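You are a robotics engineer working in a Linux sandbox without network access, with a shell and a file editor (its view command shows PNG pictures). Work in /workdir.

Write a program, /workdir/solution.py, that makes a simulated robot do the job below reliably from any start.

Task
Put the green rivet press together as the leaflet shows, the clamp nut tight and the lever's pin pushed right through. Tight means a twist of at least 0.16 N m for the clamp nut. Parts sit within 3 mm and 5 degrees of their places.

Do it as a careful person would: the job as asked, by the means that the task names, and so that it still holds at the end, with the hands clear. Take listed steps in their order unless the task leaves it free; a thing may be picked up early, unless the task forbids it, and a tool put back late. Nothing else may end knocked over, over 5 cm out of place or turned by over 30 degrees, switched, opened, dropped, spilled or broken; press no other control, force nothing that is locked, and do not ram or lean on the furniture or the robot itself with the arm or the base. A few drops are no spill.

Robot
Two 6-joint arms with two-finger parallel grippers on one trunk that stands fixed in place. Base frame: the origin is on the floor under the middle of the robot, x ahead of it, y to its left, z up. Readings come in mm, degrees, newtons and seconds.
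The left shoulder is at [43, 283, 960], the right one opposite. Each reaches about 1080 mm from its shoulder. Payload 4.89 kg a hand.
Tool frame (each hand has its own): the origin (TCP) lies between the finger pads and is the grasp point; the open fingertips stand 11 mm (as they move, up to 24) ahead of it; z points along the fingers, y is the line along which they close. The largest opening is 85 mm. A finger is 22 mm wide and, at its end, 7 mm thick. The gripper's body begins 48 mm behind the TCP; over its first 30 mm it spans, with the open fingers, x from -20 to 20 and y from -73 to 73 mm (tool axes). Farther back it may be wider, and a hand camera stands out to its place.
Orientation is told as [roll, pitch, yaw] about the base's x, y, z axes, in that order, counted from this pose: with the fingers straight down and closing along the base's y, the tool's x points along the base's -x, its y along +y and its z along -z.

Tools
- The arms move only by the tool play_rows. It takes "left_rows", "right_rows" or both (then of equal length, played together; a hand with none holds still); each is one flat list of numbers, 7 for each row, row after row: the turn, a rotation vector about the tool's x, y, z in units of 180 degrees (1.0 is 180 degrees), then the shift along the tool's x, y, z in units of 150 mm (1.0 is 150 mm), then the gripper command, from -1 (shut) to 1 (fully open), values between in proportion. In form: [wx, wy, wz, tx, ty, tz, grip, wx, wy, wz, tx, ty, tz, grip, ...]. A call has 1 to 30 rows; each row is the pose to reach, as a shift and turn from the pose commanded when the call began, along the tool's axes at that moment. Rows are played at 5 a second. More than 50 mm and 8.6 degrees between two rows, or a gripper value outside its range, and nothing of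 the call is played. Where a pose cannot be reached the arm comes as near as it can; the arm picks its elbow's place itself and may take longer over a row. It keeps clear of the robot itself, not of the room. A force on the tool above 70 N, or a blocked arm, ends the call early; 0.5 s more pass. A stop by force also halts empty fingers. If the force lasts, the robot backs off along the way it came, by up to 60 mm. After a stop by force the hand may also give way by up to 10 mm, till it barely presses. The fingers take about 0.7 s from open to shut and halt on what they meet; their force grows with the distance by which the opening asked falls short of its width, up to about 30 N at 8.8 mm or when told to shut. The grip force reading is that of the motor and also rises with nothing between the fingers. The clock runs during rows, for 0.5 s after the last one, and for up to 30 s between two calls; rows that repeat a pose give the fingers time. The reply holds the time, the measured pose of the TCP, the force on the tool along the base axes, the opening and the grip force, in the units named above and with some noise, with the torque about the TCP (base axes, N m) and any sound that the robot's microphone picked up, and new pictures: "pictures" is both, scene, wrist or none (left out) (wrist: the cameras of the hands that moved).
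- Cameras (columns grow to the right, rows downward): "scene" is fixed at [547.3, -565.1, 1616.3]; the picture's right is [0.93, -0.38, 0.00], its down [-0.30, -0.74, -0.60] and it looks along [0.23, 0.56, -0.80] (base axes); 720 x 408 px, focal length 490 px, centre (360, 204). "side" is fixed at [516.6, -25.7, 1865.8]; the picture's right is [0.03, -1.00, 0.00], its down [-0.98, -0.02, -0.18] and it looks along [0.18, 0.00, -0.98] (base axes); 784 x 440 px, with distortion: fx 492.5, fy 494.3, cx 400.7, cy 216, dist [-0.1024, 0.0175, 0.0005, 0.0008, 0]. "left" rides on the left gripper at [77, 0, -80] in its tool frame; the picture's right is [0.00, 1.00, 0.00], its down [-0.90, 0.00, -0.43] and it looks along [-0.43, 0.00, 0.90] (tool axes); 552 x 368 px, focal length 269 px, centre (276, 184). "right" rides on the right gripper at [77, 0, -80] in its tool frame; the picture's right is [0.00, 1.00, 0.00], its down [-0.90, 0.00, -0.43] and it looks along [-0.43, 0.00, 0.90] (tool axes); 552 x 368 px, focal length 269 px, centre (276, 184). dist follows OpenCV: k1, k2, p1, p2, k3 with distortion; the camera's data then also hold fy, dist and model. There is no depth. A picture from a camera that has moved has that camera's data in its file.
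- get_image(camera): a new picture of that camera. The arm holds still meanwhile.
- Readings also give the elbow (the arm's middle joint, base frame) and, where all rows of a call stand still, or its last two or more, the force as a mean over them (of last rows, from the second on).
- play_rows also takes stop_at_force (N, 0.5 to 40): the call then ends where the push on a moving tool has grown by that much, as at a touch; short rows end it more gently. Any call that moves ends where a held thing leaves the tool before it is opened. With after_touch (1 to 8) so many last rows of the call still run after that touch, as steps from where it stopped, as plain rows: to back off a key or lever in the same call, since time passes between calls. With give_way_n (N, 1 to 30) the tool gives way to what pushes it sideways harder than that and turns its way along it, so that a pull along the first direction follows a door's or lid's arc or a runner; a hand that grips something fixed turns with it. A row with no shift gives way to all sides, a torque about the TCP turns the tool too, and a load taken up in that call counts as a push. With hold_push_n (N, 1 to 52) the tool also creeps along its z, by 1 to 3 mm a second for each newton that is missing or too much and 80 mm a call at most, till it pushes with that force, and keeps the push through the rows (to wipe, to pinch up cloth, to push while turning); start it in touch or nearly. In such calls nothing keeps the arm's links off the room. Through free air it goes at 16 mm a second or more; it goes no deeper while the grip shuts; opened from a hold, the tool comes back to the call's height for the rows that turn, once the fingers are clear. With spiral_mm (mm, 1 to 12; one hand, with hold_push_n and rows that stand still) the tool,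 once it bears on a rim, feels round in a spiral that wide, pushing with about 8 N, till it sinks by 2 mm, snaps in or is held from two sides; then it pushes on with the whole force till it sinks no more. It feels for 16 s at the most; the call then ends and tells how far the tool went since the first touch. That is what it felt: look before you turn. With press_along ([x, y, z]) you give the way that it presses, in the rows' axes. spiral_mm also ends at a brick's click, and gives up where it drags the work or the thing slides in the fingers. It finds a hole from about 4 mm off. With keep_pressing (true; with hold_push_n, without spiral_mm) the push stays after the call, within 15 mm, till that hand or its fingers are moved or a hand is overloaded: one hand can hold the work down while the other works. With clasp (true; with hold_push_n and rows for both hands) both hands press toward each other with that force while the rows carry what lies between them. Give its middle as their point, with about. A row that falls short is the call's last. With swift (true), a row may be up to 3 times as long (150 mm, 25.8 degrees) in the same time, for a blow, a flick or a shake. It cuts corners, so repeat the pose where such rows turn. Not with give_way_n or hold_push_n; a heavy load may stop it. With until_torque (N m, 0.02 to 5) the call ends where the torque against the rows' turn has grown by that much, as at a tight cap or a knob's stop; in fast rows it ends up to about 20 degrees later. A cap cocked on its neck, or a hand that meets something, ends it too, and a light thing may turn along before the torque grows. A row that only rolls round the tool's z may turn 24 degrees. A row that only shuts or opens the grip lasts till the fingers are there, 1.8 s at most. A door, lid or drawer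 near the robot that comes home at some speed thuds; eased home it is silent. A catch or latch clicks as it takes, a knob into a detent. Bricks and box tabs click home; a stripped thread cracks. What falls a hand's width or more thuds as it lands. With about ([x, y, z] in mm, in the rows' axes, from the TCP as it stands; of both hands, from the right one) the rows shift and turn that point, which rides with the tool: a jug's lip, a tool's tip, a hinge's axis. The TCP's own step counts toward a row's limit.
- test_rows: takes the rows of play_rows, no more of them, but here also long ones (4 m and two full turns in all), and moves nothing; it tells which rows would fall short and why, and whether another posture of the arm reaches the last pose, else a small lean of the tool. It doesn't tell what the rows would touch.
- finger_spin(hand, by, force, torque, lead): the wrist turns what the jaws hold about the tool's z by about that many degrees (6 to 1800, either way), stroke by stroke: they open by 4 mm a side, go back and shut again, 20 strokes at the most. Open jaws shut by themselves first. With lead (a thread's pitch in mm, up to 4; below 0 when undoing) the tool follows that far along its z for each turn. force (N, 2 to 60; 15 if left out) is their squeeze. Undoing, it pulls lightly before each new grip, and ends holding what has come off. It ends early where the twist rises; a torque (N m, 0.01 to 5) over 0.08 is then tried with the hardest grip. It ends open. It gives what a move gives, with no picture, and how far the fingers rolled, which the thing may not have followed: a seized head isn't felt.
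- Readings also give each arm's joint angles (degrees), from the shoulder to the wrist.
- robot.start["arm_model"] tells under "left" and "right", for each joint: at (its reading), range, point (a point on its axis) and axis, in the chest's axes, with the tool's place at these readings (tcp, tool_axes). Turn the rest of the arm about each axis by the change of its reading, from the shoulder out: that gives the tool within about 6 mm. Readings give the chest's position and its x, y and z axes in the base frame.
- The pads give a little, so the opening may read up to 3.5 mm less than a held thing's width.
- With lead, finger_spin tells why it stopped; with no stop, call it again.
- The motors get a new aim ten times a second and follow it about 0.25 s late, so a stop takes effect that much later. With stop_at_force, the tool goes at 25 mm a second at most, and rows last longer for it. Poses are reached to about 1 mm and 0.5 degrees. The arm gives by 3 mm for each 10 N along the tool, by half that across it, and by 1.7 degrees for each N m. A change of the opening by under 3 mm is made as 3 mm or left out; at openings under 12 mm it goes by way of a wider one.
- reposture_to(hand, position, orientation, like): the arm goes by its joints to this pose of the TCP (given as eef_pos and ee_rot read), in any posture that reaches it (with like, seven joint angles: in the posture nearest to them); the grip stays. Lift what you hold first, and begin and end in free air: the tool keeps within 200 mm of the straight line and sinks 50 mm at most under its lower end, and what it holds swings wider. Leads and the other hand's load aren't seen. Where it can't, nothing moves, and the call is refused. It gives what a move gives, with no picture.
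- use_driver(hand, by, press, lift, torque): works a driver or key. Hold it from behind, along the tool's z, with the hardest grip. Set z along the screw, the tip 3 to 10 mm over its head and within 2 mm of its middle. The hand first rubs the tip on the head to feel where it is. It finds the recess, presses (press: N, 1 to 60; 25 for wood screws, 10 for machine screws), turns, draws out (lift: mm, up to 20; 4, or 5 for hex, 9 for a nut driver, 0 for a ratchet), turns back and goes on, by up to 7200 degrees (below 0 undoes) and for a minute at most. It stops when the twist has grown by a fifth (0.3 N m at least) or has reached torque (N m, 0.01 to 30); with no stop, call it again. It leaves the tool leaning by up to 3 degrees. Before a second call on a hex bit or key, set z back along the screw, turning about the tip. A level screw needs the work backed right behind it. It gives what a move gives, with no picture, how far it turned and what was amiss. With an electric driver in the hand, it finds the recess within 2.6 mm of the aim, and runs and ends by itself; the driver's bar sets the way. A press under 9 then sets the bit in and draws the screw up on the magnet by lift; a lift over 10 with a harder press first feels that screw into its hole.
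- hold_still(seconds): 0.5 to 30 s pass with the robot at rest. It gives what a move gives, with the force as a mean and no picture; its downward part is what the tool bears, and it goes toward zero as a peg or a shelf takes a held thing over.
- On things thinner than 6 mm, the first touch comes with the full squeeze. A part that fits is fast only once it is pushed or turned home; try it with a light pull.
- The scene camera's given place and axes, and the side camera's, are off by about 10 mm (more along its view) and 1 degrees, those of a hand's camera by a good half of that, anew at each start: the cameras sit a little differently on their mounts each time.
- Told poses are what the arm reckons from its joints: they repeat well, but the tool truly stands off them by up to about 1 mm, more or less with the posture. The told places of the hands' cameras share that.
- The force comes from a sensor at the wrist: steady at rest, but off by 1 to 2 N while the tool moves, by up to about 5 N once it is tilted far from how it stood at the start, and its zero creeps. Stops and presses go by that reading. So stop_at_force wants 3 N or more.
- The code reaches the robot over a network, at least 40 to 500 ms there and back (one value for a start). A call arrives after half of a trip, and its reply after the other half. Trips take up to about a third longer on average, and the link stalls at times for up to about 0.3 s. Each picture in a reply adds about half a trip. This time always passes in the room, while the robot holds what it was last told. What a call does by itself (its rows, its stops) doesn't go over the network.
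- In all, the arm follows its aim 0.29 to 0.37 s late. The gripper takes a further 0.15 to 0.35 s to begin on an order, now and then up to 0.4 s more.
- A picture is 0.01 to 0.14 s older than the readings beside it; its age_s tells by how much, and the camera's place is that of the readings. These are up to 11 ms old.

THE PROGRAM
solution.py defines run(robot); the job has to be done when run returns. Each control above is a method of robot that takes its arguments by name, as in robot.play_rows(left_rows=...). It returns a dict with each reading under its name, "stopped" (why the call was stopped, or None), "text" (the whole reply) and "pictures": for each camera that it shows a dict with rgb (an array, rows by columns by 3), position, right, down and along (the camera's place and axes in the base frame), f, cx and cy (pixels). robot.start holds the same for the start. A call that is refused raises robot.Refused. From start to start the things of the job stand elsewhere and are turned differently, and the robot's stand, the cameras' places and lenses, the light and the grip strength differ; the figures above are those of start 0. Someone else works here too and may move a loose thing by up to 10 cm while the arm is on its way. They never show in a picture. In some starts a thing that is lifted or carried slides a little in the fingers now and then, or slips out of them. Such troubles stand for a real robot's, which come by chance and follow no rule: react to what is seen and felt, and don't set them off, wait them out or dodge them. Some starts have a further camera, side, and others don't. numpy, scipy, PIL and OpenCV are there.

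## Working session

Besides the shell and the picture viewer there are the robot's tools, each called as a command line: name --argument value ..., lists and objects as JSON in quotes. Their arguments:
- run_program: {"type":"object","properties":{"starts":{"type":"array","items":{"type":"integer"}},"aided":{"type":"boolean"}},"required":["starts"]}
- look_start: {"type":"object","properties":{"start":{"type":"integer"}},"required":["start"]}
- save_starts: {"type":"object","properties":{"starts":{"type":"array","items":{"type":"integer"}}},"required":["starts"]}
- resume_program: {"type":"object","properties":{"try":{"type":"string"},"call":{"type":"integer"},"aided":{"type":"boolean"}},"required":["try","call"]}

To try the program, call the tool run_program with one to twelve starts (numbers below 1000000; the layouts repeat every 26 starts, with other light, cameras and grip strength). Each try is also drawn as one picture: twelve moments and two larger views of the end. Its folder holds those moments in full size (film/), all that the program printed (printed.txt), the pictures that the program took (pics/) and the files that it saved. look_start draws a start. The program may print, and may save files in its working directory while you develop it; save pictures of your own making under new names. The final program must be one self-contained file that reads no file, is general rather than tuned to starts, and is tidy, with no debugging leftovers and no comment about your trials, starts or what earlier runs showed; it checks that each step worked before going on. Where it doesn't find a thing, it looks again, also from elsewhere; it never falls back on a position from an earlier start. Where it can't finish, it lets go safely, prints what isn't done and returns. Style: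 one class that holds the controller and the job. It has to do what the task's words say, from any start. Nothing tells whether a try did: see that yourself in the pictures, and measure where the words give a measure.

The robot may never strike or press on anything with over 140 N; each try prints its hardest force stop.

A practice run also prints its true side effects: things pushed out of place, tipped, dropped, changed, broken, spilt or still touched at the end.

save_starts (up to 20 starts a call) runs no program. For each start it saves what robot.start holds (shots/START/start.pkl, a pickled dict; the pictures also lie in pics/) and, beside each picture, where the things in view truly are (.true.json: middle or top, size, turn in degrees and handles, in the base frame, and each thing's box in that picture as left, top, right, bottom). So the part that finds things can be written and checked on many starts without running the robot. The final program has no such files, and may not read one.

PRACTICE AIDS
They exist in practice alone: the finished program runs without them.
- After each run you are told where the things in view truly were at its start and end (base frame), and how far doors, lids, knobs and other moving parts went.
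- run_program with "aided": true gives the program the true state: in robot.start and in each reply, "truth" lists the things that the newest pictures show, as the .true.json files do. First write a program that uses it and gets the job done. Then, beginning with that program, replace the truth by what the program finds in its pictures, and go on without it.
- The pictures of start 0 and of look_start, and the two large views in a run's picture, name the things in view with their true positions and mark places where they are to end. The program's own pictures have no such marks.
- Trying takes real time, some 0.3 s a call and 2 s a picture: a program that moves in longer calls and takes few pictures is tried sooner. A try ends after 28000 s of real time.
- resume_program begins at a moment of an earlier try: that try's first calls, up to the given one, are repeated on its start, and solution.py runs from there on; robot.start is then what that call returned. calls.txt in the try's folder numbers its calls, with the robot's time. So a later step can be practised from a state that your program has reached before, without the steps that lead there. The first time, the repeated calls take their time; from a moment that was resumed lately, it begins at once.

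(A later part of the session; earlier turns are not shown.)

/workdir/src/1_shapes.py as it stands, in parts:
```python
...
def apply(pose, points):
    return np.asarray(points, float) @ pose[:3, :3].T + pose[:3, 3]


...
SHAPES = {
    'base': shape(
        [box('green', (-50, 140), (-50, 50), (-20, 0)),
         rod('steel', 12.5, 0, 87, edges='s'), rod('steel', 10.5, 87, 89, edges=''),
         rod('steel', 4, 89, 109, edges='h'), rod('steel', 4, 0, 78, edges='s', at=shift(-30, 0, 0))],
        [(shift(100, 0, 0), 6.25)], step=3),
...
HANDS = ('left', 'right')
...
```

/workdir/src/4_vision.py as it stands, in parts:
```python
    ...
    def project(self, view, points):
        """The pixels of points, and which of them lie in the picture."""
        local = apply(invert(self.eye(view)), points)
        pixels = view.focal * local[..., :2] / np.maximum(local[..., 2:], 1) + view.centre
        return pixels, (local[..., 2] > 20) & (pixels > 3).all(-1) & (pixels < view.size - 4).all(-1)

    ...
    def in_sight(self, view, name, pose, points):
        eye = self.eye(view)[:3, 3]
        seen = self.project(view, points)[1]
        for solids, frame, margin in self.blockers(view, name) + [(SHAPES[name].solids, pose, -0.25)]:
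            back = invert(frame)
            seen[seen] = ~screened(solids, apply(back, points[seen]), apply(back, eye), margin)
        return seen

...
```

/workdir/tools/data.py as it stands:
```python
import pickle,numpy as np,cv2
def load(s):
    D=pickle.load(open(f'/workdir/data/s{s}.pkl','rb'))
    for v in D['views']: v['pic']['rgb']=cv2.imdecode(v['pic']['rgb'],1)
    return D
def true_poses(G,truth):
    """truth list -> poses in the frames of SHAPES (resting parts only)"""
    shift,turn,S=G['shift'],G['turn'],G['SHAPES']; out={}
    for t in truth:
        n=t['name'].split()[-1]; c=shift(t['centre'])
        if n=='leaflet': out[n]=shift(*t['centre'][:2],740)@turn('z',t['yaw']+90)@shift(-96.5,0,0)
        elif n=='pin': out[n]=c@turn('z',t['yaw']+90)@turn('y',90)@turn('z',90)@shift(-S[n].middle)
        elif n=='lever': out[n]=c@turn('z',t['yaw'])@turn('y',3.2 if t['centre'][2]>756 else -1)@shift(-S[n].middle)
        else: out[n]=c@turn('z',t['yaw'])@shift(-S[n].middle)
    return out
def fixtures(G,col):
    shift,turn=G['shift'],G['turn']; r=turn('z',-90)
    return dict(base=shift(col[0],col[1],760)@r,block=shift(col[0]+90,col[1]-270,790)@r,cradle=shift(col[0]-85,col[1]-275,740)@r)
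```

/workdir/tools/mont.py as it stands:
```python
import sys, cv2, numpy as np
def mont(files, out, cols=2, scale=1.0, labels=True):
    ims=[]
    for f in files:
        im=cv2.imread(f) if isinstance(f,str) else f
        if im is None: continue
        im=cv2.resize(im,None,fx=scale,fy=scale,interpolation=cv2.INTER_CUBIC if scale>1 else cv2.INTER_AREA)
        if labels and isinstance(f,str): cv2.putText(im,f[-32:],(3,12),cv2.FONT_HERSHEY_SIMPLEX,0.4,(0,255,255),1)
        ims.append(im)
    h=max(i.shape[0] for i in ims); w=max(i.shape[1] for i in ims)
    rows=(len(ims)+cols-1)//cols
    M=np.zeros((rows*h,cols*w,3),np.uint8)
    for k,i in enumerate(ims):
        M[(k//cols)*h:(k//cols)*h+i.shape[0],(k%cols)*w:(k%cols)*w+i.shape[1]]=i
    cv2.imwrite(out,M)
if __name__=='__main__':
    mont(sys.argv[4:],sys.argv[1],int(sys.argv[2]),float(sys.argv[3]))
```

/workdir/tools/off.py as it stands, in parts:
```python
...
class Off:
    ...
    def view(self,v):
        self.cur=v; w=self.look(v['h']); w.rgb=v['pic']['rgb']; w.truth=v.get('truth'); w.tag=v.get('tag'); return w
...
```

View /workdir/start0/pics/000_scene.png

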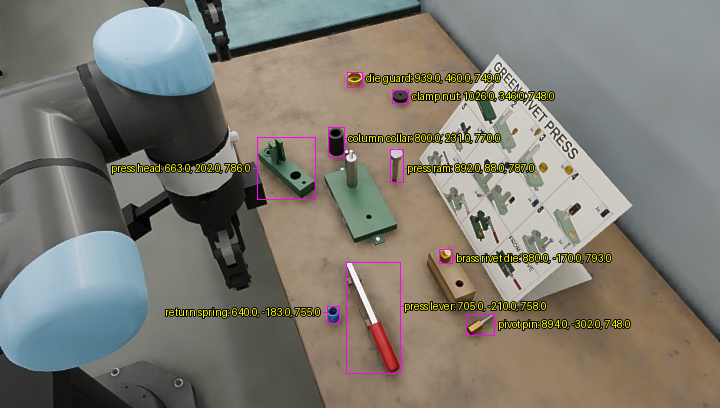

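View /workdir/tmp/m.png

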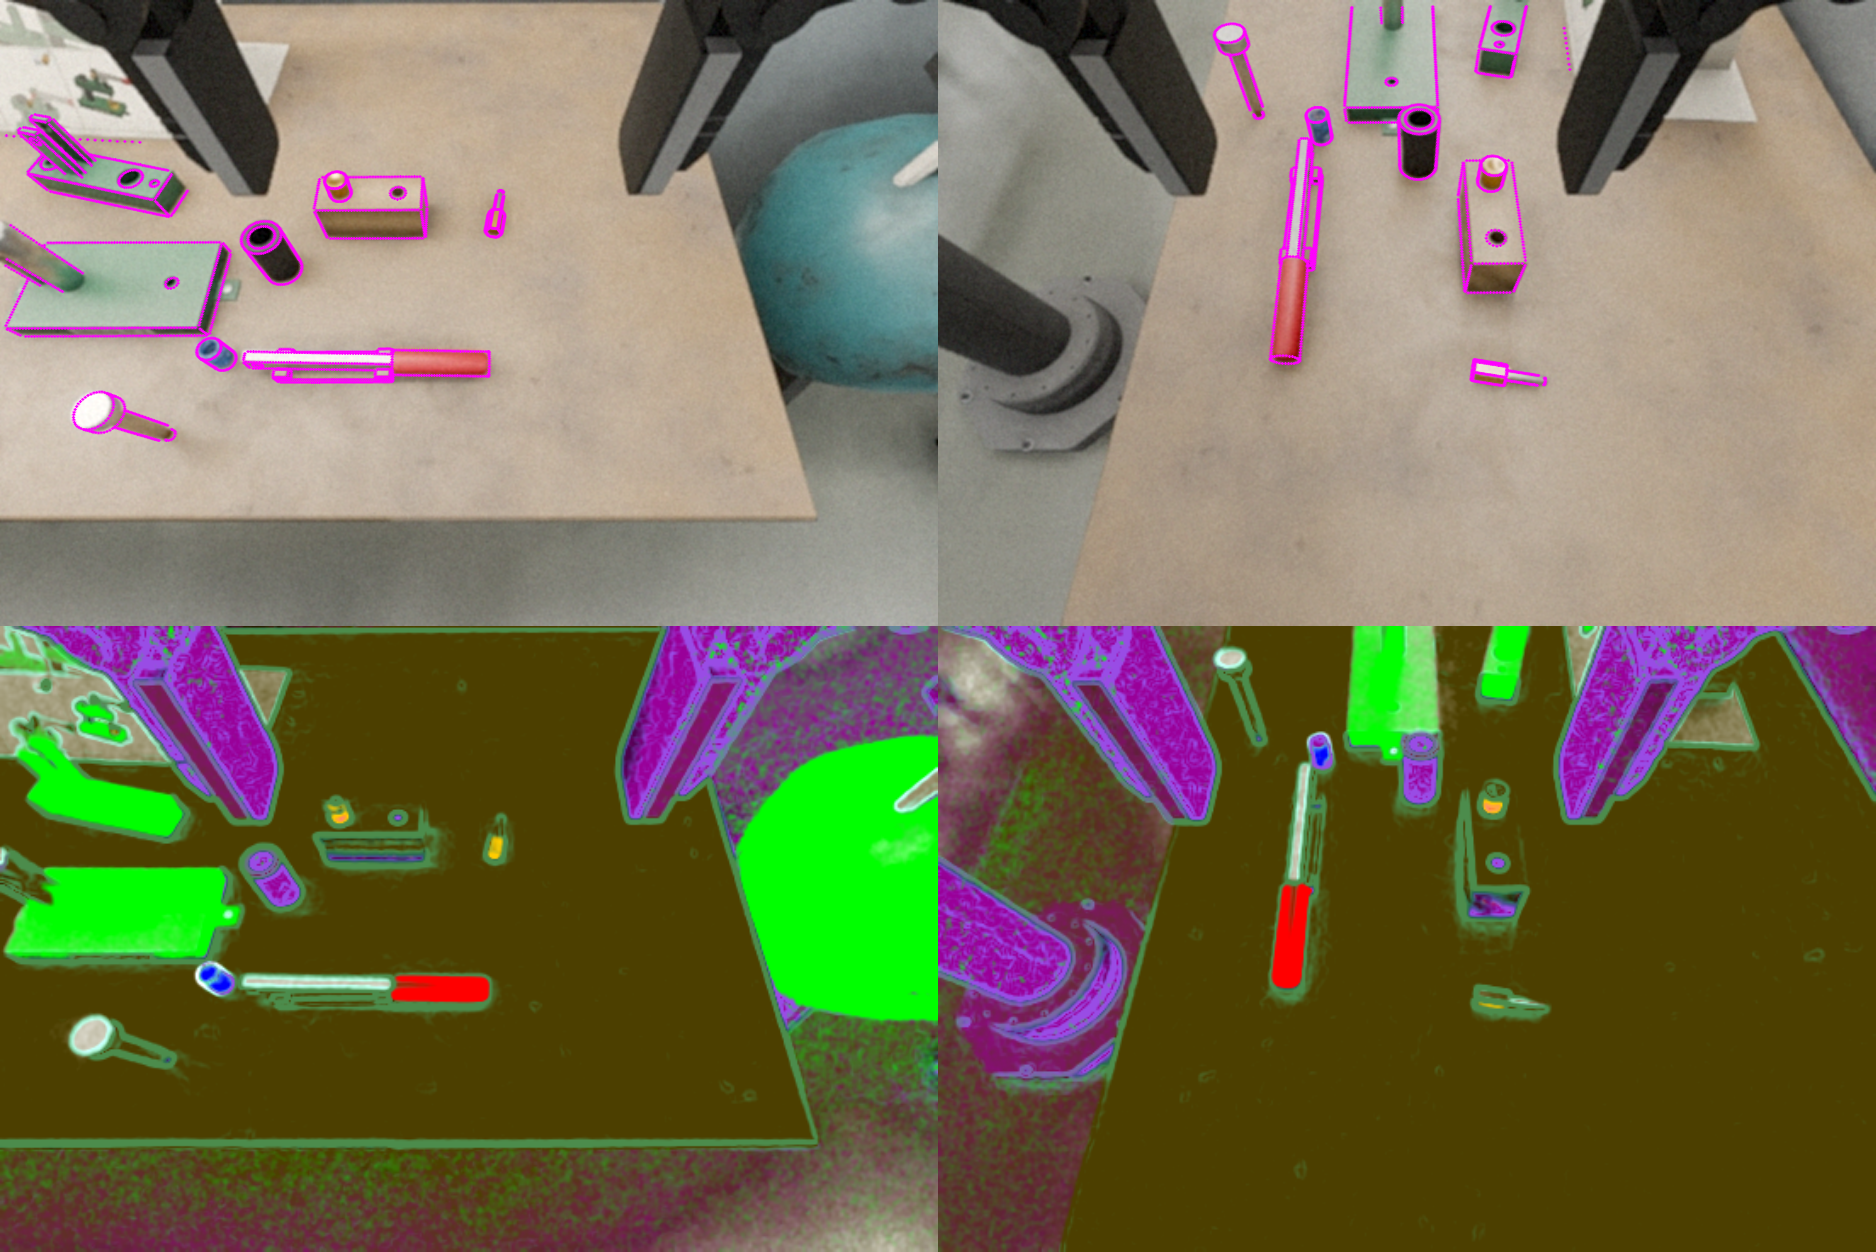

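```bash
cd /workdir && python -c "
import pickle,numpy as np
for s in range(20):
    D=pickle.load(open(f'shots/{s}/start.pkl','rb'))
    if s==0: print(list(D.keys())); print(D['arm_model']['left']); print(D['arm_model']['right']['joints'][0] if 'joints' in D['arm_model']['right'] else '')
    print(s,D['chest position'],D['left_eef_pos'],D['right_eef_pos'],list(D['pictures']), np.round(D['pictures']['scene']['position']))
"; ls runs/015_start0 runs/018_start0; cat runs/015_start0/printed.txt | tail -40 | cut -c1-220
```

```text
['stopped', 'text', 'time_s', 'left_eef_pos', 'left_ee_rot', 'left_ft_force', 'left_wrist_torque', 'left_finger_gap', 'left_grip_force', 'left_joint angles', 'left_elbow', 'right_eef_pos', 'right_ee_rot', 'right_ft_force', 'right_wrist_torque', 'right_finger_gap', 'right_grip_force', 'right_joint angles', 'right_elbow', 'chest position', 'chest axes', 'pictures', 'arm_model']
{'at': [6.9, 7.99, 0.0, 85.88, 93.81, 89.93, 7.0], 'range': [[-170.0, 170.0], [-95.0, 112.0], [0.0, 0.0], [2.0, 164.0], [-66.0, 273.0], [-170.0, 170.0], [-175.0, 175.0]], 'point': [[60.0, 420.0, 0.0], [43.4, 283.0, 0.0], [43.4, 283.0, 0.0], [117.8, 405.9, 420.9], [506.1, 359.0, 394.4], [490.8, 232.9, 394.4], [590.0, 220.8, 294.3]], 'axis': [[0.0, 0.0, -1.0], [0.1201, 0.9928, 0.0], [0.0, 0.0, 0.0], [0.1201, 0.9928, 0.0], [-0.1201, -0.9928, 0.0], [0.9928, -0.1201, -0.0011], [0.0013, 0.001, 1.0]], 'slides': [False, False, False, False, False, False, False], 'tcp': [589.8, 220.6, 152.2], 'tool_axes': [[-1.0, -0.0017, 0.0013], [-0.0017, 1.0, -0.001], [-0.0013, -0.001, -1.0]]}

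0 [-0.0, -0.1, 960.0] [589.8, 220.5, 1112.3] [514.1, -223.3, 1119.9] ['scene', 'right', 'left', 'side'] [ 547. -565. 1616.]
1 [0.0, 0.0, 959.9] [661.4, 374.7, 1107.1] [400.6, -598.6, 1037.0] ['scene', 'right', 'left', 'side'] [ 268. -578. 1745.]
2 [-0.0, -0.1, 960.0] [484.2, 281.9, 1103.9] [646.9, -212.4, 1084.4] ['scene', 'right', 'left', 'side'] [ 487.  586. 1570.]
3 [0.1, 0.1, 960.1] [635.9, 347.2, 1129.2] [614.8, -213.3, 1065.6] ['scene', 'right', 'left', 'side'] [1138. -239. 1620.]
4 [0.0, -0.1, 960.1] [514.2, 223.0, 1097.3] [662.4, -288.0, 1079.9] ['scene', 'right', 'left', 'side'] [ 336.  977. 1634.]
5 [0.0, -0.0, 960.1] [547.6, 119.7, 1102.5] [662.4, -391.6, 1082.8] ['scene', 'right', 'left', 'side'] [ 520.  669. 1375.]
6 [0.1, -0.1, 960.0] [582.3, 247.7, 1100.9] [524.3, -196.7, 1138.5] ['scene', 'right', 'left', 'side'] [ 587. -506. 1687.]
7 [-0.0, 0.2, 960.0] [520.4, 208.0, 1102.2] [555.4, -263.5, 1045.1] ['scene', 'right', 'left', 'side'] [ 599. -516. 1631.]
8 [0.0, 0.1, 960.0] [535.5, 374.5, 1072.2] [523.3, -200.1, 1085.3] ['scene', 'right', 'left', 'side'] [ 647. -543. 1509.]
9 [0.1, 0.0, 959.9] [634.3, 238.3, 1099.8] [618.0, -375.1, 1092.9] ['scene', 'right', 'left', 'side'] [ 678.  764. 1387.]
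10 [0.0, -0.0, 959.8] [518.3, 300.5, 1140.0] [549.6, -111.6, 1063.5] ['scene', 'right', 'left', 'side'] [ 538. -631. 1417.]
11 [0.0, -0.1, 960.2] [506.2, 240.5, 1098.9] [514.7, -221.5, 1122.8] ['scene', 'right', 'left', 'side'] [ 613. -589. 1583.]
12 [-0.0, 0.0, 960.0] [590.1, 278.3, 1122.0] [547.5, -119.7, 1051.1] ['scene', 'right', 'left', 'side'] [ 578. -349. 1690.]
13 [0.2, 0.0, 960.1] [537.5, 158.7, 1128.6] [659.1, -331.4, 1106.3] ['scene', 'right', 'left', 'side'] [ 491.  522. 1615.]
14 [0.1, 0.1, 959.9] [642.8, 231.9, 1038.2] [641.0, -326.3, 1083.4] ['scene', 'right', 'left', 'side'] [ 529. -725. 1419.]
15 [-0.0, 0.0, 959.9] [626.0, 235.7, 1121.7] [517.5, -214.6, 1060.3] ['scene', 'right', 'left', 'side'] [ 596. -680. 1423.]
16 [0.0, -0.2, 960.1] [579.6, 233.5, 1051.0] [604.2, -284.2, 1120.7] ['scene', 'right', 'left', 'side'] [  47. -851. 1558.]
17 [0.2, 0.1, 960.0] [541.7, 143.0, 1136.2] [615.3, -284.2, 1040.2] ['scene', 'right', 'left', 'side'] [ 576. 1125. 1556.]
18 [-0.0, -0.0, 960.1] [539.7, 150.1, 1138.1] [610.0, -364.3, 1065.3] ['scene', 'right', 'left', 'side'] [1018. -606. 1673.]
19 [0.0, -0.1, 960.1] [519.5, 210.1, 1124.8] [515.8, -218.7, 1122.4] ['scene', 'right', 'left', 'side'] [ 472.  706. 1602.]
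runs/015_start0:
above0.pkl
above1.pkl
after0.pkl
after1.pkl
calls.txt
film.png
pin0.pkl
pin1.pkl
pinheld.pkl
printed.txt
solution.py

runs/018_start0:
away.pkl
calls.txt
end_l.pkl
end_r.pkl
film
film.png
pics
printed.txt
solution.py
at t 505.2 [632.4, -186.6, 777.2] [-0.1, -20.1, 29.9] F [0.3, -0.2, 0.5] T [0.04, 0.05, 0.03] gap 37.6 0.0 
gripped t 507.4 [632.5, -186.6, 777.1] [-0.1, -20.1, 29.9] F [0.6, -0.3, 0.3] T [0.05, 0.08, 0.03] gap 21.3 29.5 
lifted t 510.0 [633.2, -187.0, 802.1] [-0.1, -20.1, 29.9] F [0.5, -0.2, -0.2] T [0.05, 0.03, 0.0] gap 21.3 29.9 
above t 518.9 [788.5, -8.3, 896.1] [-0.2, -19.9, 79.9] F [0.1, 0.2, -0.5] T [0.0, 0.0, 0.0] gap 21.3 31.1 
down t 521.4 [789.0, -8.4, 886.5] [-0.3, -20.1, 80.0] F [-0.2, -0.3, 3.6] T [0.08, 0.06, 0.02] gap 21.3 29.9 
   short by -0.6203329985910386
at t 538.2 [887.2, 89.0, 844.5] [0.1, -9.6, -20.6] F [0.1, -1.5, 0.2] T [0.23, 0.01, 0.05] gap 43.7 0.0 
gripped t 540.8 [887.2, 89.0, 844.8] [0.1, -9.7, -20.6] F [-0.2, -1.3, 0.8] T [0.17, -0.01, 0.04] gap 27.7 29.8 
lifted t 543.4 [887.0, 89.1, 869.2] [0.1, -9.6, -20.6] F [0.2, -1.3, -2.0] T [0.2, 0.03, 0.02] gap 27.7 29.6 
above t 553.9 [789.3, 4.1, 991.9] [0.0, -9.9, -90.3] F [-1.0, -0.5, -1.4] T [0.13, -0.12, 0.01] gap 27.4 29.5 
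down t 564.0 [788.7, 3.6, 913.0] [0.0, -10.0, -90.3] F [-0.5, -0.8, 0.6] T [0.0, -0.06, -0.01] gap 27.4 29.8 stopped in row 12 (left hand): the force on the tool changed by as much as was asked; the commanded pose now li
   short by 10.151299633226927
spiral t 581.4 [785.4, 2.8, 911.1] [0.1, -10.4, -90.8] F [-1.2, -5.2, 5.1] T [-0.09, -0.19, 0.02] gap 27.4 30.0 
02.4, 110.7, 90.0, -6.9]
right_elbow: [122.0, -419.9, 1380.9]
left joints allow a turn about the tool's z of: [100.0, -240.0]
the left tool went since the first touch: [-3.1, -0.5, -1.8]
chest position: [-0.1, -0.2, 960.0]
chest axes: [[1.0, 0.0, 0.0001], [0.0, 1.0, 0.0001], [-0.0001, -0.0001, 1.0]]
   short by 8.25129963322695
down2 t 582.8 [785.9, 3.3, 911.4] [-0.1, -10.2, -90.8] F [-1.9, -3.3, 0.6] T [-0.03, -0.25, 0.03] gap 27.4 30.2 stopped in row 4 (left hand): the force on the tool changed by as much as was asked; the commanded pose now 
   short by 8.551299633226904
[([814.0, -109.0, 750.0], -127.0, 84)] [([792.0, 61.0, 866.0], -88.0, 1)]
[([894.0, -302.0, 748.0], -79.0, 90)]
at t 599.9 [878.5, -304.2, 766.5] [0.0, -0.2, 10.9] F [0.3, 0.7, -0.1] T [-0.07, 0.03, 0.01] gap 34.6 0.0 
gripped t 602.1 [878.4, -304.2, 766.5] [0.0, -0.2, 10.9] F [0.3, 0.8, -0.1] T [-0.07, 0.04, 0.0] gap 17.9 30.2 
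lifted t 604.8 [877.7, -304.2, 791.5] [0.0, -0.2, 10.9] F [0.8, 0.7, -1.1] T [-0.07, 0.12, 0.0] gap 17.9 29.9 
 t 613.7 [659.4, 29.7, 766.5] [0.0, -0.1, 0.3] F [0.5, 0.7, -0.5] T [-0.07, 0.04, 0.0] gap 17.9 29.0 stopped in row 6 (right hand): the force on the tool changed by as much as was asked; the commanded pose now lies on th
[([675.0, 30.0, 748.0], -90.0, 90)]
```

```bash
cd /workdir && tail -32 solution.py; for r in 013 014; do echo == $r; tail -14 runs/${r}_start0/printed.txt | cut -c1-250; done; tail -5 runs/014_start0/calls.txt | cut -c1-300
```

```text
        for extra in (0,10,20,30,40):
            R=rz(az(h,tgt))@ry(-extra)@rz(-az(h,tgt))@orient(yaw,lean)
            d=dist
            while look_pose(tgt,R,d)[2]<zmin: d+=5
            p=look_pose(tgt,R,d)
            if ik(h,p,R)[0]<795 and abs(ik(h,p,R)[4])<170: return p,R
    PARK={'left':[520,430,1080],'right':[520,-430,1080]}
    goto('left',[690,400,1090],orient(0)); snap('left','over')
    goto('right',[690,-250,1090],orient(0)); snap('right','over')
    goto('right',[850,-320,1030],orient(90)); snap('right','over')
    goto('left',[850,400,1030],orient(-90)); snap('left','over')
    col=np.array(T['die']['centre'])+[-90,270,0]; tgt=np.array([col[0],col[1]-45,770])
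    goto('right',PARK['right'],orient(0))
    for h in('left','right'):
        a=az(h,tgt)
        for dy,lean in((-150,0),(-75,-5),(0,25),(75,-15),(150,0)):
            v=viewp(h,tgt,a+dy,lean,230)
            if v is None: print('no view',h,dy); continue
            try: goto(h,*v); snap(h,'cal')
            except AssertionError as e: print('fail',h,dy,e)
        for n,t in list(T.items()):
            if n=='leaflet' or (t['centre'][1]>0)!=(h=='left'): continue
            c=np.array(T[n]['centre'],float); c[2]=T[n]['foot_top_z'][1]+50
            yaw=az(h,c)+rng.uniform(-70,70)
            if n=='lever': yaw=az(h,c)+(t['yaw']-az(h,c)+90)%180-90
            for lean in (0,10,20,30,40):
                R=orient(yaw,lean,az(h,c))
                if ik(h,c+[0,0,40],R)[0]<800: break
            try: goto(h,c,R); snap(h,n)
            except AssertionError as e: print('fail',n,e)
        goto(h,PARK[h],orient(0))
    pickle.dump(dict(col=col,views=data),open('survey.pkl','wb'))
== 013
lifted t 557.4 [884.0, 92.4, 865.2] [-0.2, -19.9, -29.7] F [0.0, -2.1, -2.8] T [0.28, -0.05, 0.07] gap 28.1 29.9 
above t 565.2 [785.8, 7.3, 987.9] [-0.1, -20.1, -59.6] F [-0.7, -1.7, -2.7] T [0.2, -0.11, 0.07] gap 28.1 29.1 
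down t 575.1 [786.1, 6.2, 911.7] [-0.1, -20.0, -59.6] F [-0.1, -2.2, -3.3] T [0.32, -0.08, 0.05] gap 28.1 29.6 stopped in row 11 (left hand): the force on the tool changed by as much as was asked; the commanded pose now lies on the row's line, as far
   short by 12.94383497038416
spiral t 581.4 [787.2, 5.3, 903.0] [1.7, -18.8, -62.2] F [-1.0, -2.7, -1.1] T [0.42, -0.2, 0.09] gap 28.1 29.6 stopped in row 6 (left hand): it sank and bears again, or is held from two sides; the commanded pose is now the measured one
]
the left tool went since the first touch: [1.0, -0.2, -6.3]
chest position: [-0.1, -0.2, 960.0]
chest axes: [[1.0, 0.0, 0.0001], [0.0, 1.0, 0.0001], [-0.0001, -0.0001, 1.0]]
stopped in row 6 (left hand): it sank and bears again, or is held from two sides; the commanded pose is now the measured one
   short by 4.243834970384114
down2 t 582.9 [787.7, 5.4, 903.1] [1.5, -18.8, -61.7] F [-1.1, -2.9, -1.6] T [0.4, -0.16, 0.08] gap 28.1 29.7 stopped in row 4 (left hand): the force on the tool changed by as much as was asked; the commanded pose now lies on the row's line, as far a
   short by 4.343834970384137
[([794.0, 0.0, 844.0], -169.0, 1)]
== 014
12 -127.7 -126.9 0.25 40.7 [] -21.0
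13 -128.7 -127.9 0.26 40.7 [] 
14 -129.7 -128.9 0.28 40.7 [] 
15 -130.7 -129.9 0.29 40.7 [] -24.0
16 -131.7 -130.9 0.29 40.7 [] 
17 -132.7 -131.8 0.29 40.7 [] 
18 -133.7 -132.8 0.28 40.7 [] -27.0
19 -134.7 -134.3 0.02 40.7 [] 
20 -135.7 -135.2 0.04 40.7 [] 
21 -136.7 -136.6 0.02 40.7 [] -31.0
22 -137.7 -137.6 0.02 40.7 [] 
23 -138.7 -138.5 0.03 40.7 [] 
24 -139.7 -139.4 0.02 40.7 [] -34.0
25 -140.7 -140.4 0.01 40.7 [] 
248 519.0 s play_rows
249 520.6 s play_rows
250 522.2 s play_rows
251 522.4 s get_image
252 524.1 s play_rows
```

```bash
cd /workdir && sed -n '/^def run/,$p' runs/014_start0/solution.py; head -14 runs/014_start0/printed.txt | cut -c1-200; echo; sed -n '/^def run/,$p' runs/013_start0/solution.py | head -24;  echo; sed -n '/^def run/,$p' runs/017_start0/solution.py; cat runs/017_start0/printed.txt | cut -c1-200 | tail -22
```

```text
def run(robot):
    b=Bot(robot); h='left'
    y=b.last[h+'_ee_rot'][2]
    for k in range(26):
        r=b.move(h,R=orient(y-1.0*(k+1)),hold=3)
        s=[l for l in r['text'].split('\n') if not any(k in l for k in('eef_pos','ee_rot','ft_force','wrist_torque','finger_gap','grip_force','joint','elbow','chest','time_s','mean force'))]
        print(k,round(y-k-1,1),r[h+'_ee_rot'][2],r[h+'_wrist_torque'][2],r[h+'_finger_gap'],s,truth(robot,h,'nut')[0][1] if k%3==0 else '')
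0 -115.7 -115.5 0.03 40.3 [] -10.0
1 -116.7 -116.3 0.14 40.3 [] 
2 -117.7 -117.3 0.14 40.3 [] 
3 -118.7 -118.2 0.05 40.7 [] -13.0
4 -119.7 -119.2 0.17 40.7 [] 
5 -120.7 -120.4 0.19 40.7 [] 
6 -121.7 -121.0 0.2 40.7 [] -16.0
7 -122.7 -122.3 0.18 40.7 [] 
8 -123.7 -122.9 0.22 40.7 [] 
9 -124.7 -124.0 0.2 40.7 [] -19.0
10 -125.7 -125.3 0.24 40.7 [] 
11 -126.7 -125.8 0.25 40.7 [] 
12 -127.7 -126.9 0.25 40.7 [] -21.0
13 -128.7 -127.9 0.26 40.7 [] 

def run(robot):
    b=Bot(robot); h='left'
    z=883.0
    for k in range(24):
        b.move(h,[790,100.5,z],orient(-45),astep=8,hold=0)
        b.move(h,gap=0,hold=0)
        z-=1.25/4
        r=b.move(h,[790,100.5,z],orient(-135),astep=8,until_torque=.12,hold=0)
        if k%4==0 or r['stopped']: b.say(h,f'turn{k}')
        if r['stopped']: extra(r); break
        b.move(h,gap=49,hold=0)
    print(truth(robot,h,'nut'))
    y=b.last[h+'_ee_rot'][2]
    b.move(h,gap=49,hold=0); b.move(h,R=orient(-45),astep=8,hold=2);b.say(h,'zero'); b.move(h,gap=0,hold=2)
    for k in range(12):
        r=b.move(h,R=orient(-45-3*(k+1)),hold=2); print(k,r[h+'_ee_rot'][2],r[h+'_wrist_torque'],r[h+'_finger_gap'],r.get('sound'),r['stopped'])
        if abs(r[h+'_wrist_torque'][2])>.5: break
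    extra(r)
    b.move(h,gap=55,hold=1); b.up(h,960); print(truth(robot,h,'nut'))
    b.move(h,[600,400,1000],orient(0))
    h='right'; R=orient(30,20)
    b.move(h,[640,-183,850],R); g=truth(robot,h,'spring'); print(g)
    o=pick(b,h,(640.3,-182.7),754,22,R,safe=830)
    b.up(h,950); R=orient(80,20)

def run(robot):
    b=Bot(robot)
    op=np.array([756.838,37,922.529])-[790-12.75,37,902]
    h='right'
    L=rz(-90)@ry(3.2); hole=np.array([705.3,-106.8,764]); G=orient(90,15); g=np.array([90,0,-6.])
    Rg=L@rz(90)@G
    pt=hole+L@g; ol=pick(b,h,pt[:2],pt[2],10,Rg,safe=850,clear=24); b.snap(h,'leverheld')
    b.last=robot.hold_still(seconds=1); b.say(h); print(truth(robot,h,'lever'))
    tcp=ol+[pt[0],pt[1],0]; rel=L.T@(tcp-hole); print(rel)
    b.move(h,[720,-200,980],G)
    tgt=np.array([790,37,902.])+rz(-90)@rel
    b.move(h,tgt+[0,0,40],G,hold=2); b.say(h,'above'); b.snap('left','leverabove'); b.snap('right','leverabove_r'); print(truth(robot,h,'lever'))
    b.move(h,tgt+[0,0,-1],G,step=2,stop_at_force=3); b.say(h,'down'); print(tgt); b.snap('left','leverdown'); print(truth(robot,h,'lever'),truth(robot,'left','pin'))
    h='left'; R=orient(0,15)
    b.move(h,op+[790-12.75-36,38,903],R,hold=2); b.say(h,'pin before'); b.snap(h,'pinbefore'); print(truth(robot,'left','pin'))
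    for k in range(13):
        r=b.move(h,op+[790-12.75-33+3*k,38,903],R,hold=3); print(r['left_eef_pos'],r['left_ft_force'],r['right_ft_force'],truth(robot,h,'pin'),truth(robot,h,'head'))
        if abs(r['left_ft_force'][0])>15: break
    b.snap(h,'pinin')
[([704.0, -210.0, 832.0], -90.0, 3)]
[ 9.64445034e+01 -2.16053330e-14  1.80512142e+01]
above t 635.3 [789.6, -59.1, 960.5] [-0.1, -15.2, 90.0] F [0.4, 0.2, -2.9] T [0.1, 0.04, 0.01] gap 9.9 29.5 
[([789.0, -67.0, 942.0], -90.0, 0)]
down t 641.4 [790.0, -59.1, 919.6] [-0.1, -15.2, 90.0] F [0.4, 0.2, -2.8] T [0.08, 0.05, -0.01] gap 9.9 30.1 
[790.         -59.44450341 920.05121415]
[([790.0, -67.0, 901.0], -90.0, 0)] [([716.0, 36.0, 904.0], -91.0, 90)]
pin before t 643.7 [720.6, 38.2, 923.4] [0.0, -15.2, -0.1] F [0.3, -1.9, -0.9] T [0.28, 0.03, 0.07] gap 17.9 29.3 
[([746.0, 37.0, 902.0], -91.0, 90)]
[723.7, 37.8, 923.2] [0.6, -1.5, -2.2] [0.2, 0.5, -2.9] [([750.0, 37.0, 902.0], -91.0, 90)] [([790.0, 61.0, 866.0], -90.0, 1)]
[726.2, 37.7, 923.2] [-2.4, -1.2, -1.1] [1.6, 0.3, -3.0] [([752.0, 37.0, 901.0], -91.0, 90)] [([791.0, 61.0, 866.0], -90.0, 1)]
[728.0, 37.5, 923.2] [-4.6, -1.2, -2.1] [3.2, 0.1, -3.3] [([754.0, 37.0, 902.0], -91.0, 89)] [([791.0, 61.0, 866.0], -89.0, 1)]
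[731.0, 37.5, 923.4] [-5.5, -2.2, -2.2] [4.6, 0.3, -3.4] [([757.0, 37.0, 902.0], -91.0, 89)] [([792.0, 61.0, 866.0], -88.0, 1)]
[733.9, 37.6, 923.4] [-5.9, -1.6, -1.5] [5.0, -0.1, -3.6] [([760.0, 37.0, 901.0], -91.0, 89)] [([792.0, 61.0, 866.0], -88.0, 1)]
[736.8, 37.4, 923.5] [-5.9, -2.0, -0.2] [5.1, 0.4, -3.4] [([763.0, 36.0, 902.0], -91.0, 89)] [([792.0, 61.0, 866.0], -88.0, 1)]
[739.7, 37.1, 923.7] [-6.1, -2.3, -0.3] [5.2, 0.3, -3.4] [([765.0, 36.0, 902.0], -91.0, 89)] [([792.0, 61.0, 866.0], -88.0, 1)]
[742.7, 37.1, 923.4] [-6.4, -2.4, -0.5] [5.2, 0.3, -3.5] [([768.0, 36.0, 902.0], -91.0, 89)] [([792.0, 61.0, 866.0], -88.0, 1)]
[746.2, 37.1, 923.6] [-6.6, -2.6, 0.1] [5.6, 0.8, -3.9] [([772.0, 36.0, 902.0], -91.0, 89)] [([792.0, 61.0, 866.0], -88.0, 1)]
[748.4, 37.5, 923.4] [-7.0, -1.8, -0.7] [5.5, 1.1, -3.9] [([774.0, 37.0, 901.0], -91.0, 89)] [([792.0, 61.0, 866.0], -88.0, 1)]
[751.9, 37.2, 923.2] [-6.9, -1.1, -0.6] [5.2, 1.5, -3.8] [([778.0, 36.0, 901.0], -90.0, 89)] [([792.0, 61.0, 866.0], -88.0, 1)]
[754.5, 37.2, 923.1] [-6.8, -1.4, -0.2] [5.5, 1.7, -4.1] [([780.0, 36.0, 901.0], -90.0, 89)] [([792.0, 61.0, 866.0], -88.0, 1)]
[757.5, 37.1, 923.2] [-9.2, -1.3, 0.0] [5.2, 1.6, -4.2] [([783.0, 36.0, 901.0], -90.0, 89)] [([792.0, 61.0, 866.0], -88.0, 1)]
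```

```bash
cd /workdir && cat > tmp/t4.py <<'E'
exec(open('/workdir/tools/off.py').read())
CAL=pickle.load(open('data/cal.pkl','rb'))
for s in range(20):
    D=load(s); b=Off(); b.where['base'],b.mount_error,b.bench=CAL[s]
    V=[b.view(v) for v in D['views'] if v['tag'] in('over','cal')]
    P={**fixtures(G,D['col']),**true_poses(G,[t for v in D['views'][::-1] for t in v['truth']])}; b.where.update(P)
    line=f'{s:2d}'
    for h in HANDS:
        bc=b.bench_colour[h]; line+=f' | w {np.log((bc[0]+8)/(bc[2]+8)):.2f} L {bc.mean():.0f}'
        for n,col in(('leaflet','paper'),('nut','black'),('ram','steel')):
            out=[]
            for v in V:
                if v.hand!=h: continue
                f=SHAPES[n]; k=f.skin[:,5]>.4; pts=apply(P[n],f.skin[k,:3]); ok=b.in_sight(v,n,P[n],pts)
                if n=='leaflet': ok&=f.skin[k,3]<0
                px=(b.project(v,pts[ok])[0]+.5).astype(int)
                out.append(np.log((cv2.GaussianBlur(v.rgb.astype(np.float32),(0,0),.9)[px[:,1],px[:,0]]+8)/(bc+8)))
            o=np.vstack(out)
            line+=f' {n[:3]} '+(f'{np.median(o[:,2]-o[:,0]):.2f}/{np.median(o.mean(1)):+.2f}' if len(o)>5 else '   -      ')
    print(line)
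E
python tmp/t4.py
```

```text
 0 | w 0.30 L 146 lea 0.22/+0.24 nut 0.27/-0.70 ram 0.26/+0.12 | w 0.36 L 146 lea 0.27/+0.26 nut 0.31/-0.87 ram 0.31/+0.18
 1 | w 0.27 L 140 lea 0.24/+0.23 nut 0.24/-0.61 ram 0.27/-0.20 | w 0.36 L 126 lea 0.27/+0.33 nut    -       ram 0.29/+0.32
 2 | w 0.32 L 135 lea 0.24/+0.29 nut 0.28/-0.70 ram    -       | w 0.40 L 114 lea 0.31/+0.38 nut 0.28/-0.60 ram 0.36/+0.11
 3 | w 0.27 L 119 lea 0.28/+0.50 nut 0.35/-0.76 ram 0.31/+0.52 | w 0.33 L 143 lea 0.25/+0.36 nut 0.32/-0.87 ram 0.28/+0.18
 4 | w 0.31 L 134 lea 0.20/+0.18 nut 0.27/-0.87 ram 0.22/-0.03 | w 0.27 L 122 lea 0.25/+0.31 nut 0.33/-0.78 ram 0.28/+0.21
 5 | w 0.49 L 109 lea 0.39/+0.53 nut 0.37/-0.82 ram 0.42/+0.49 | w 0.47 L 113 lea 0.39/+0.54 nut 0.38/-0.81 ram 0.37/+0.34
 6 | w 0.20 L 112 lea 0.18/+0.21 nut 0.30/-0.81 ram 0.29/-0.38 | w 0.21 L 123 lea 0.20/+0.29 nut 0.32/-0.50 ram 0.23/+0.12
 7 | w 0.25 L 151 lea 0.19/+0.18 nut 0.21/-0.63 ram    -       | w 0.29 L 131 lea 0.24/+0.33 nut 0.26/-0.20 ram 0.29/+0.42
 8 | w 0.21 L 144 lea 0.17/+0.32 nut 0.21/-0.35 ram 0.20/+0.17 | w 0.22 L 136 lea 0.19/+0.27 nut 0.23/-0.40 ram 0.22/+0.14
 9 | w 0.29 L 127 lea 0.29/+0.46 nut 0.33/-0.79 ram 0.51/-0.08 | w 0.34 L 120 lea 0.28/+0.44 nut 0.30/-0.79 ram 0.29/+0.15
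10 | w 0.43 L 132 lea 0.20/+0.30 nut 0.27/-0.55 ram 0.25/+0.00 | w 0.30 L 119 lea 0.26/+0.43 nut 0.33/-0.30 ram 0.30/+0.27
11 | w 0.27 L 159 lea 0.21/+0.12 nut 0.19/-0.58 ram 0.24/-0.03 | w 0.43 L 138 lea 0.27/+0.28 nut 0.26/-0.21 ram 0.32/+0.35
12 | w 0.19 L 154 lea 0.17/+0.22 nut 0.21/-0.60 ram 0.22/+0.14 | w 0.20 L 141 lea 0.21/+0.28 nut 0.26/-0.65 ram 0.25/+0.23
13 | w 0.15 L 149 lea 0.14/+0.32 nut 0.27/-0.63 ram 0.19/-0.07 | w 0.13 L 153 lea 0.15/+0.17 nut 0.28/-0.63 ram 0.17/+0.06
14 | w 0.41 L 128 lea 0.26/+0.28 nut 0.26/-0.88 ram 0.33/+0.23 | w 0.40 L 98 lea 0.29/+0.41 nut 0.29/-0.65 ram 0.35/+0.51
15 | w 0.20 L 129 lea 0.19/+0.28 nut 0.27/-0.59 ram 0.20/-0.17 | w 0.23 L 151 lea 0.22/+0.28 nut 0.30/-0.61 ram 0.26/+0.00
16 | w 0.34 L 136 lea 0.22/+0.19 nut 0.25/-0.67 ram 0.23/-0.20 | w 0.40 L 134 lea 0.28/+0.34 nut 0.31/-0.61 ram 0.33/+0.39
17 | w 0.35 L 109 lea 0.29/+0.49 nut 0.40/-0.72 ram 0.34/+0.55 | w 0.31 L 111 lea 0.28/+0.47 nut 0.40/-0.76 ram 0.32/+0.49
18 | w 0.50 L 93 lea 0.44/+0.63 nut 0.45/-0.84 ram 0.44/+0.32 | w 0.52 L 103 lea 0.42/+0.53 nut 0.41/-0.99 ram 0.40/+0.23
19 | w 0.19 L 180 lea 0.12/+0.13 nut 0.15/-0.66 ram 0.14/-0.21 | w 0.25 L 160 lea 0.17/+0.15 nut 0.19/-0.41 ram 0.21/+0.20
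```

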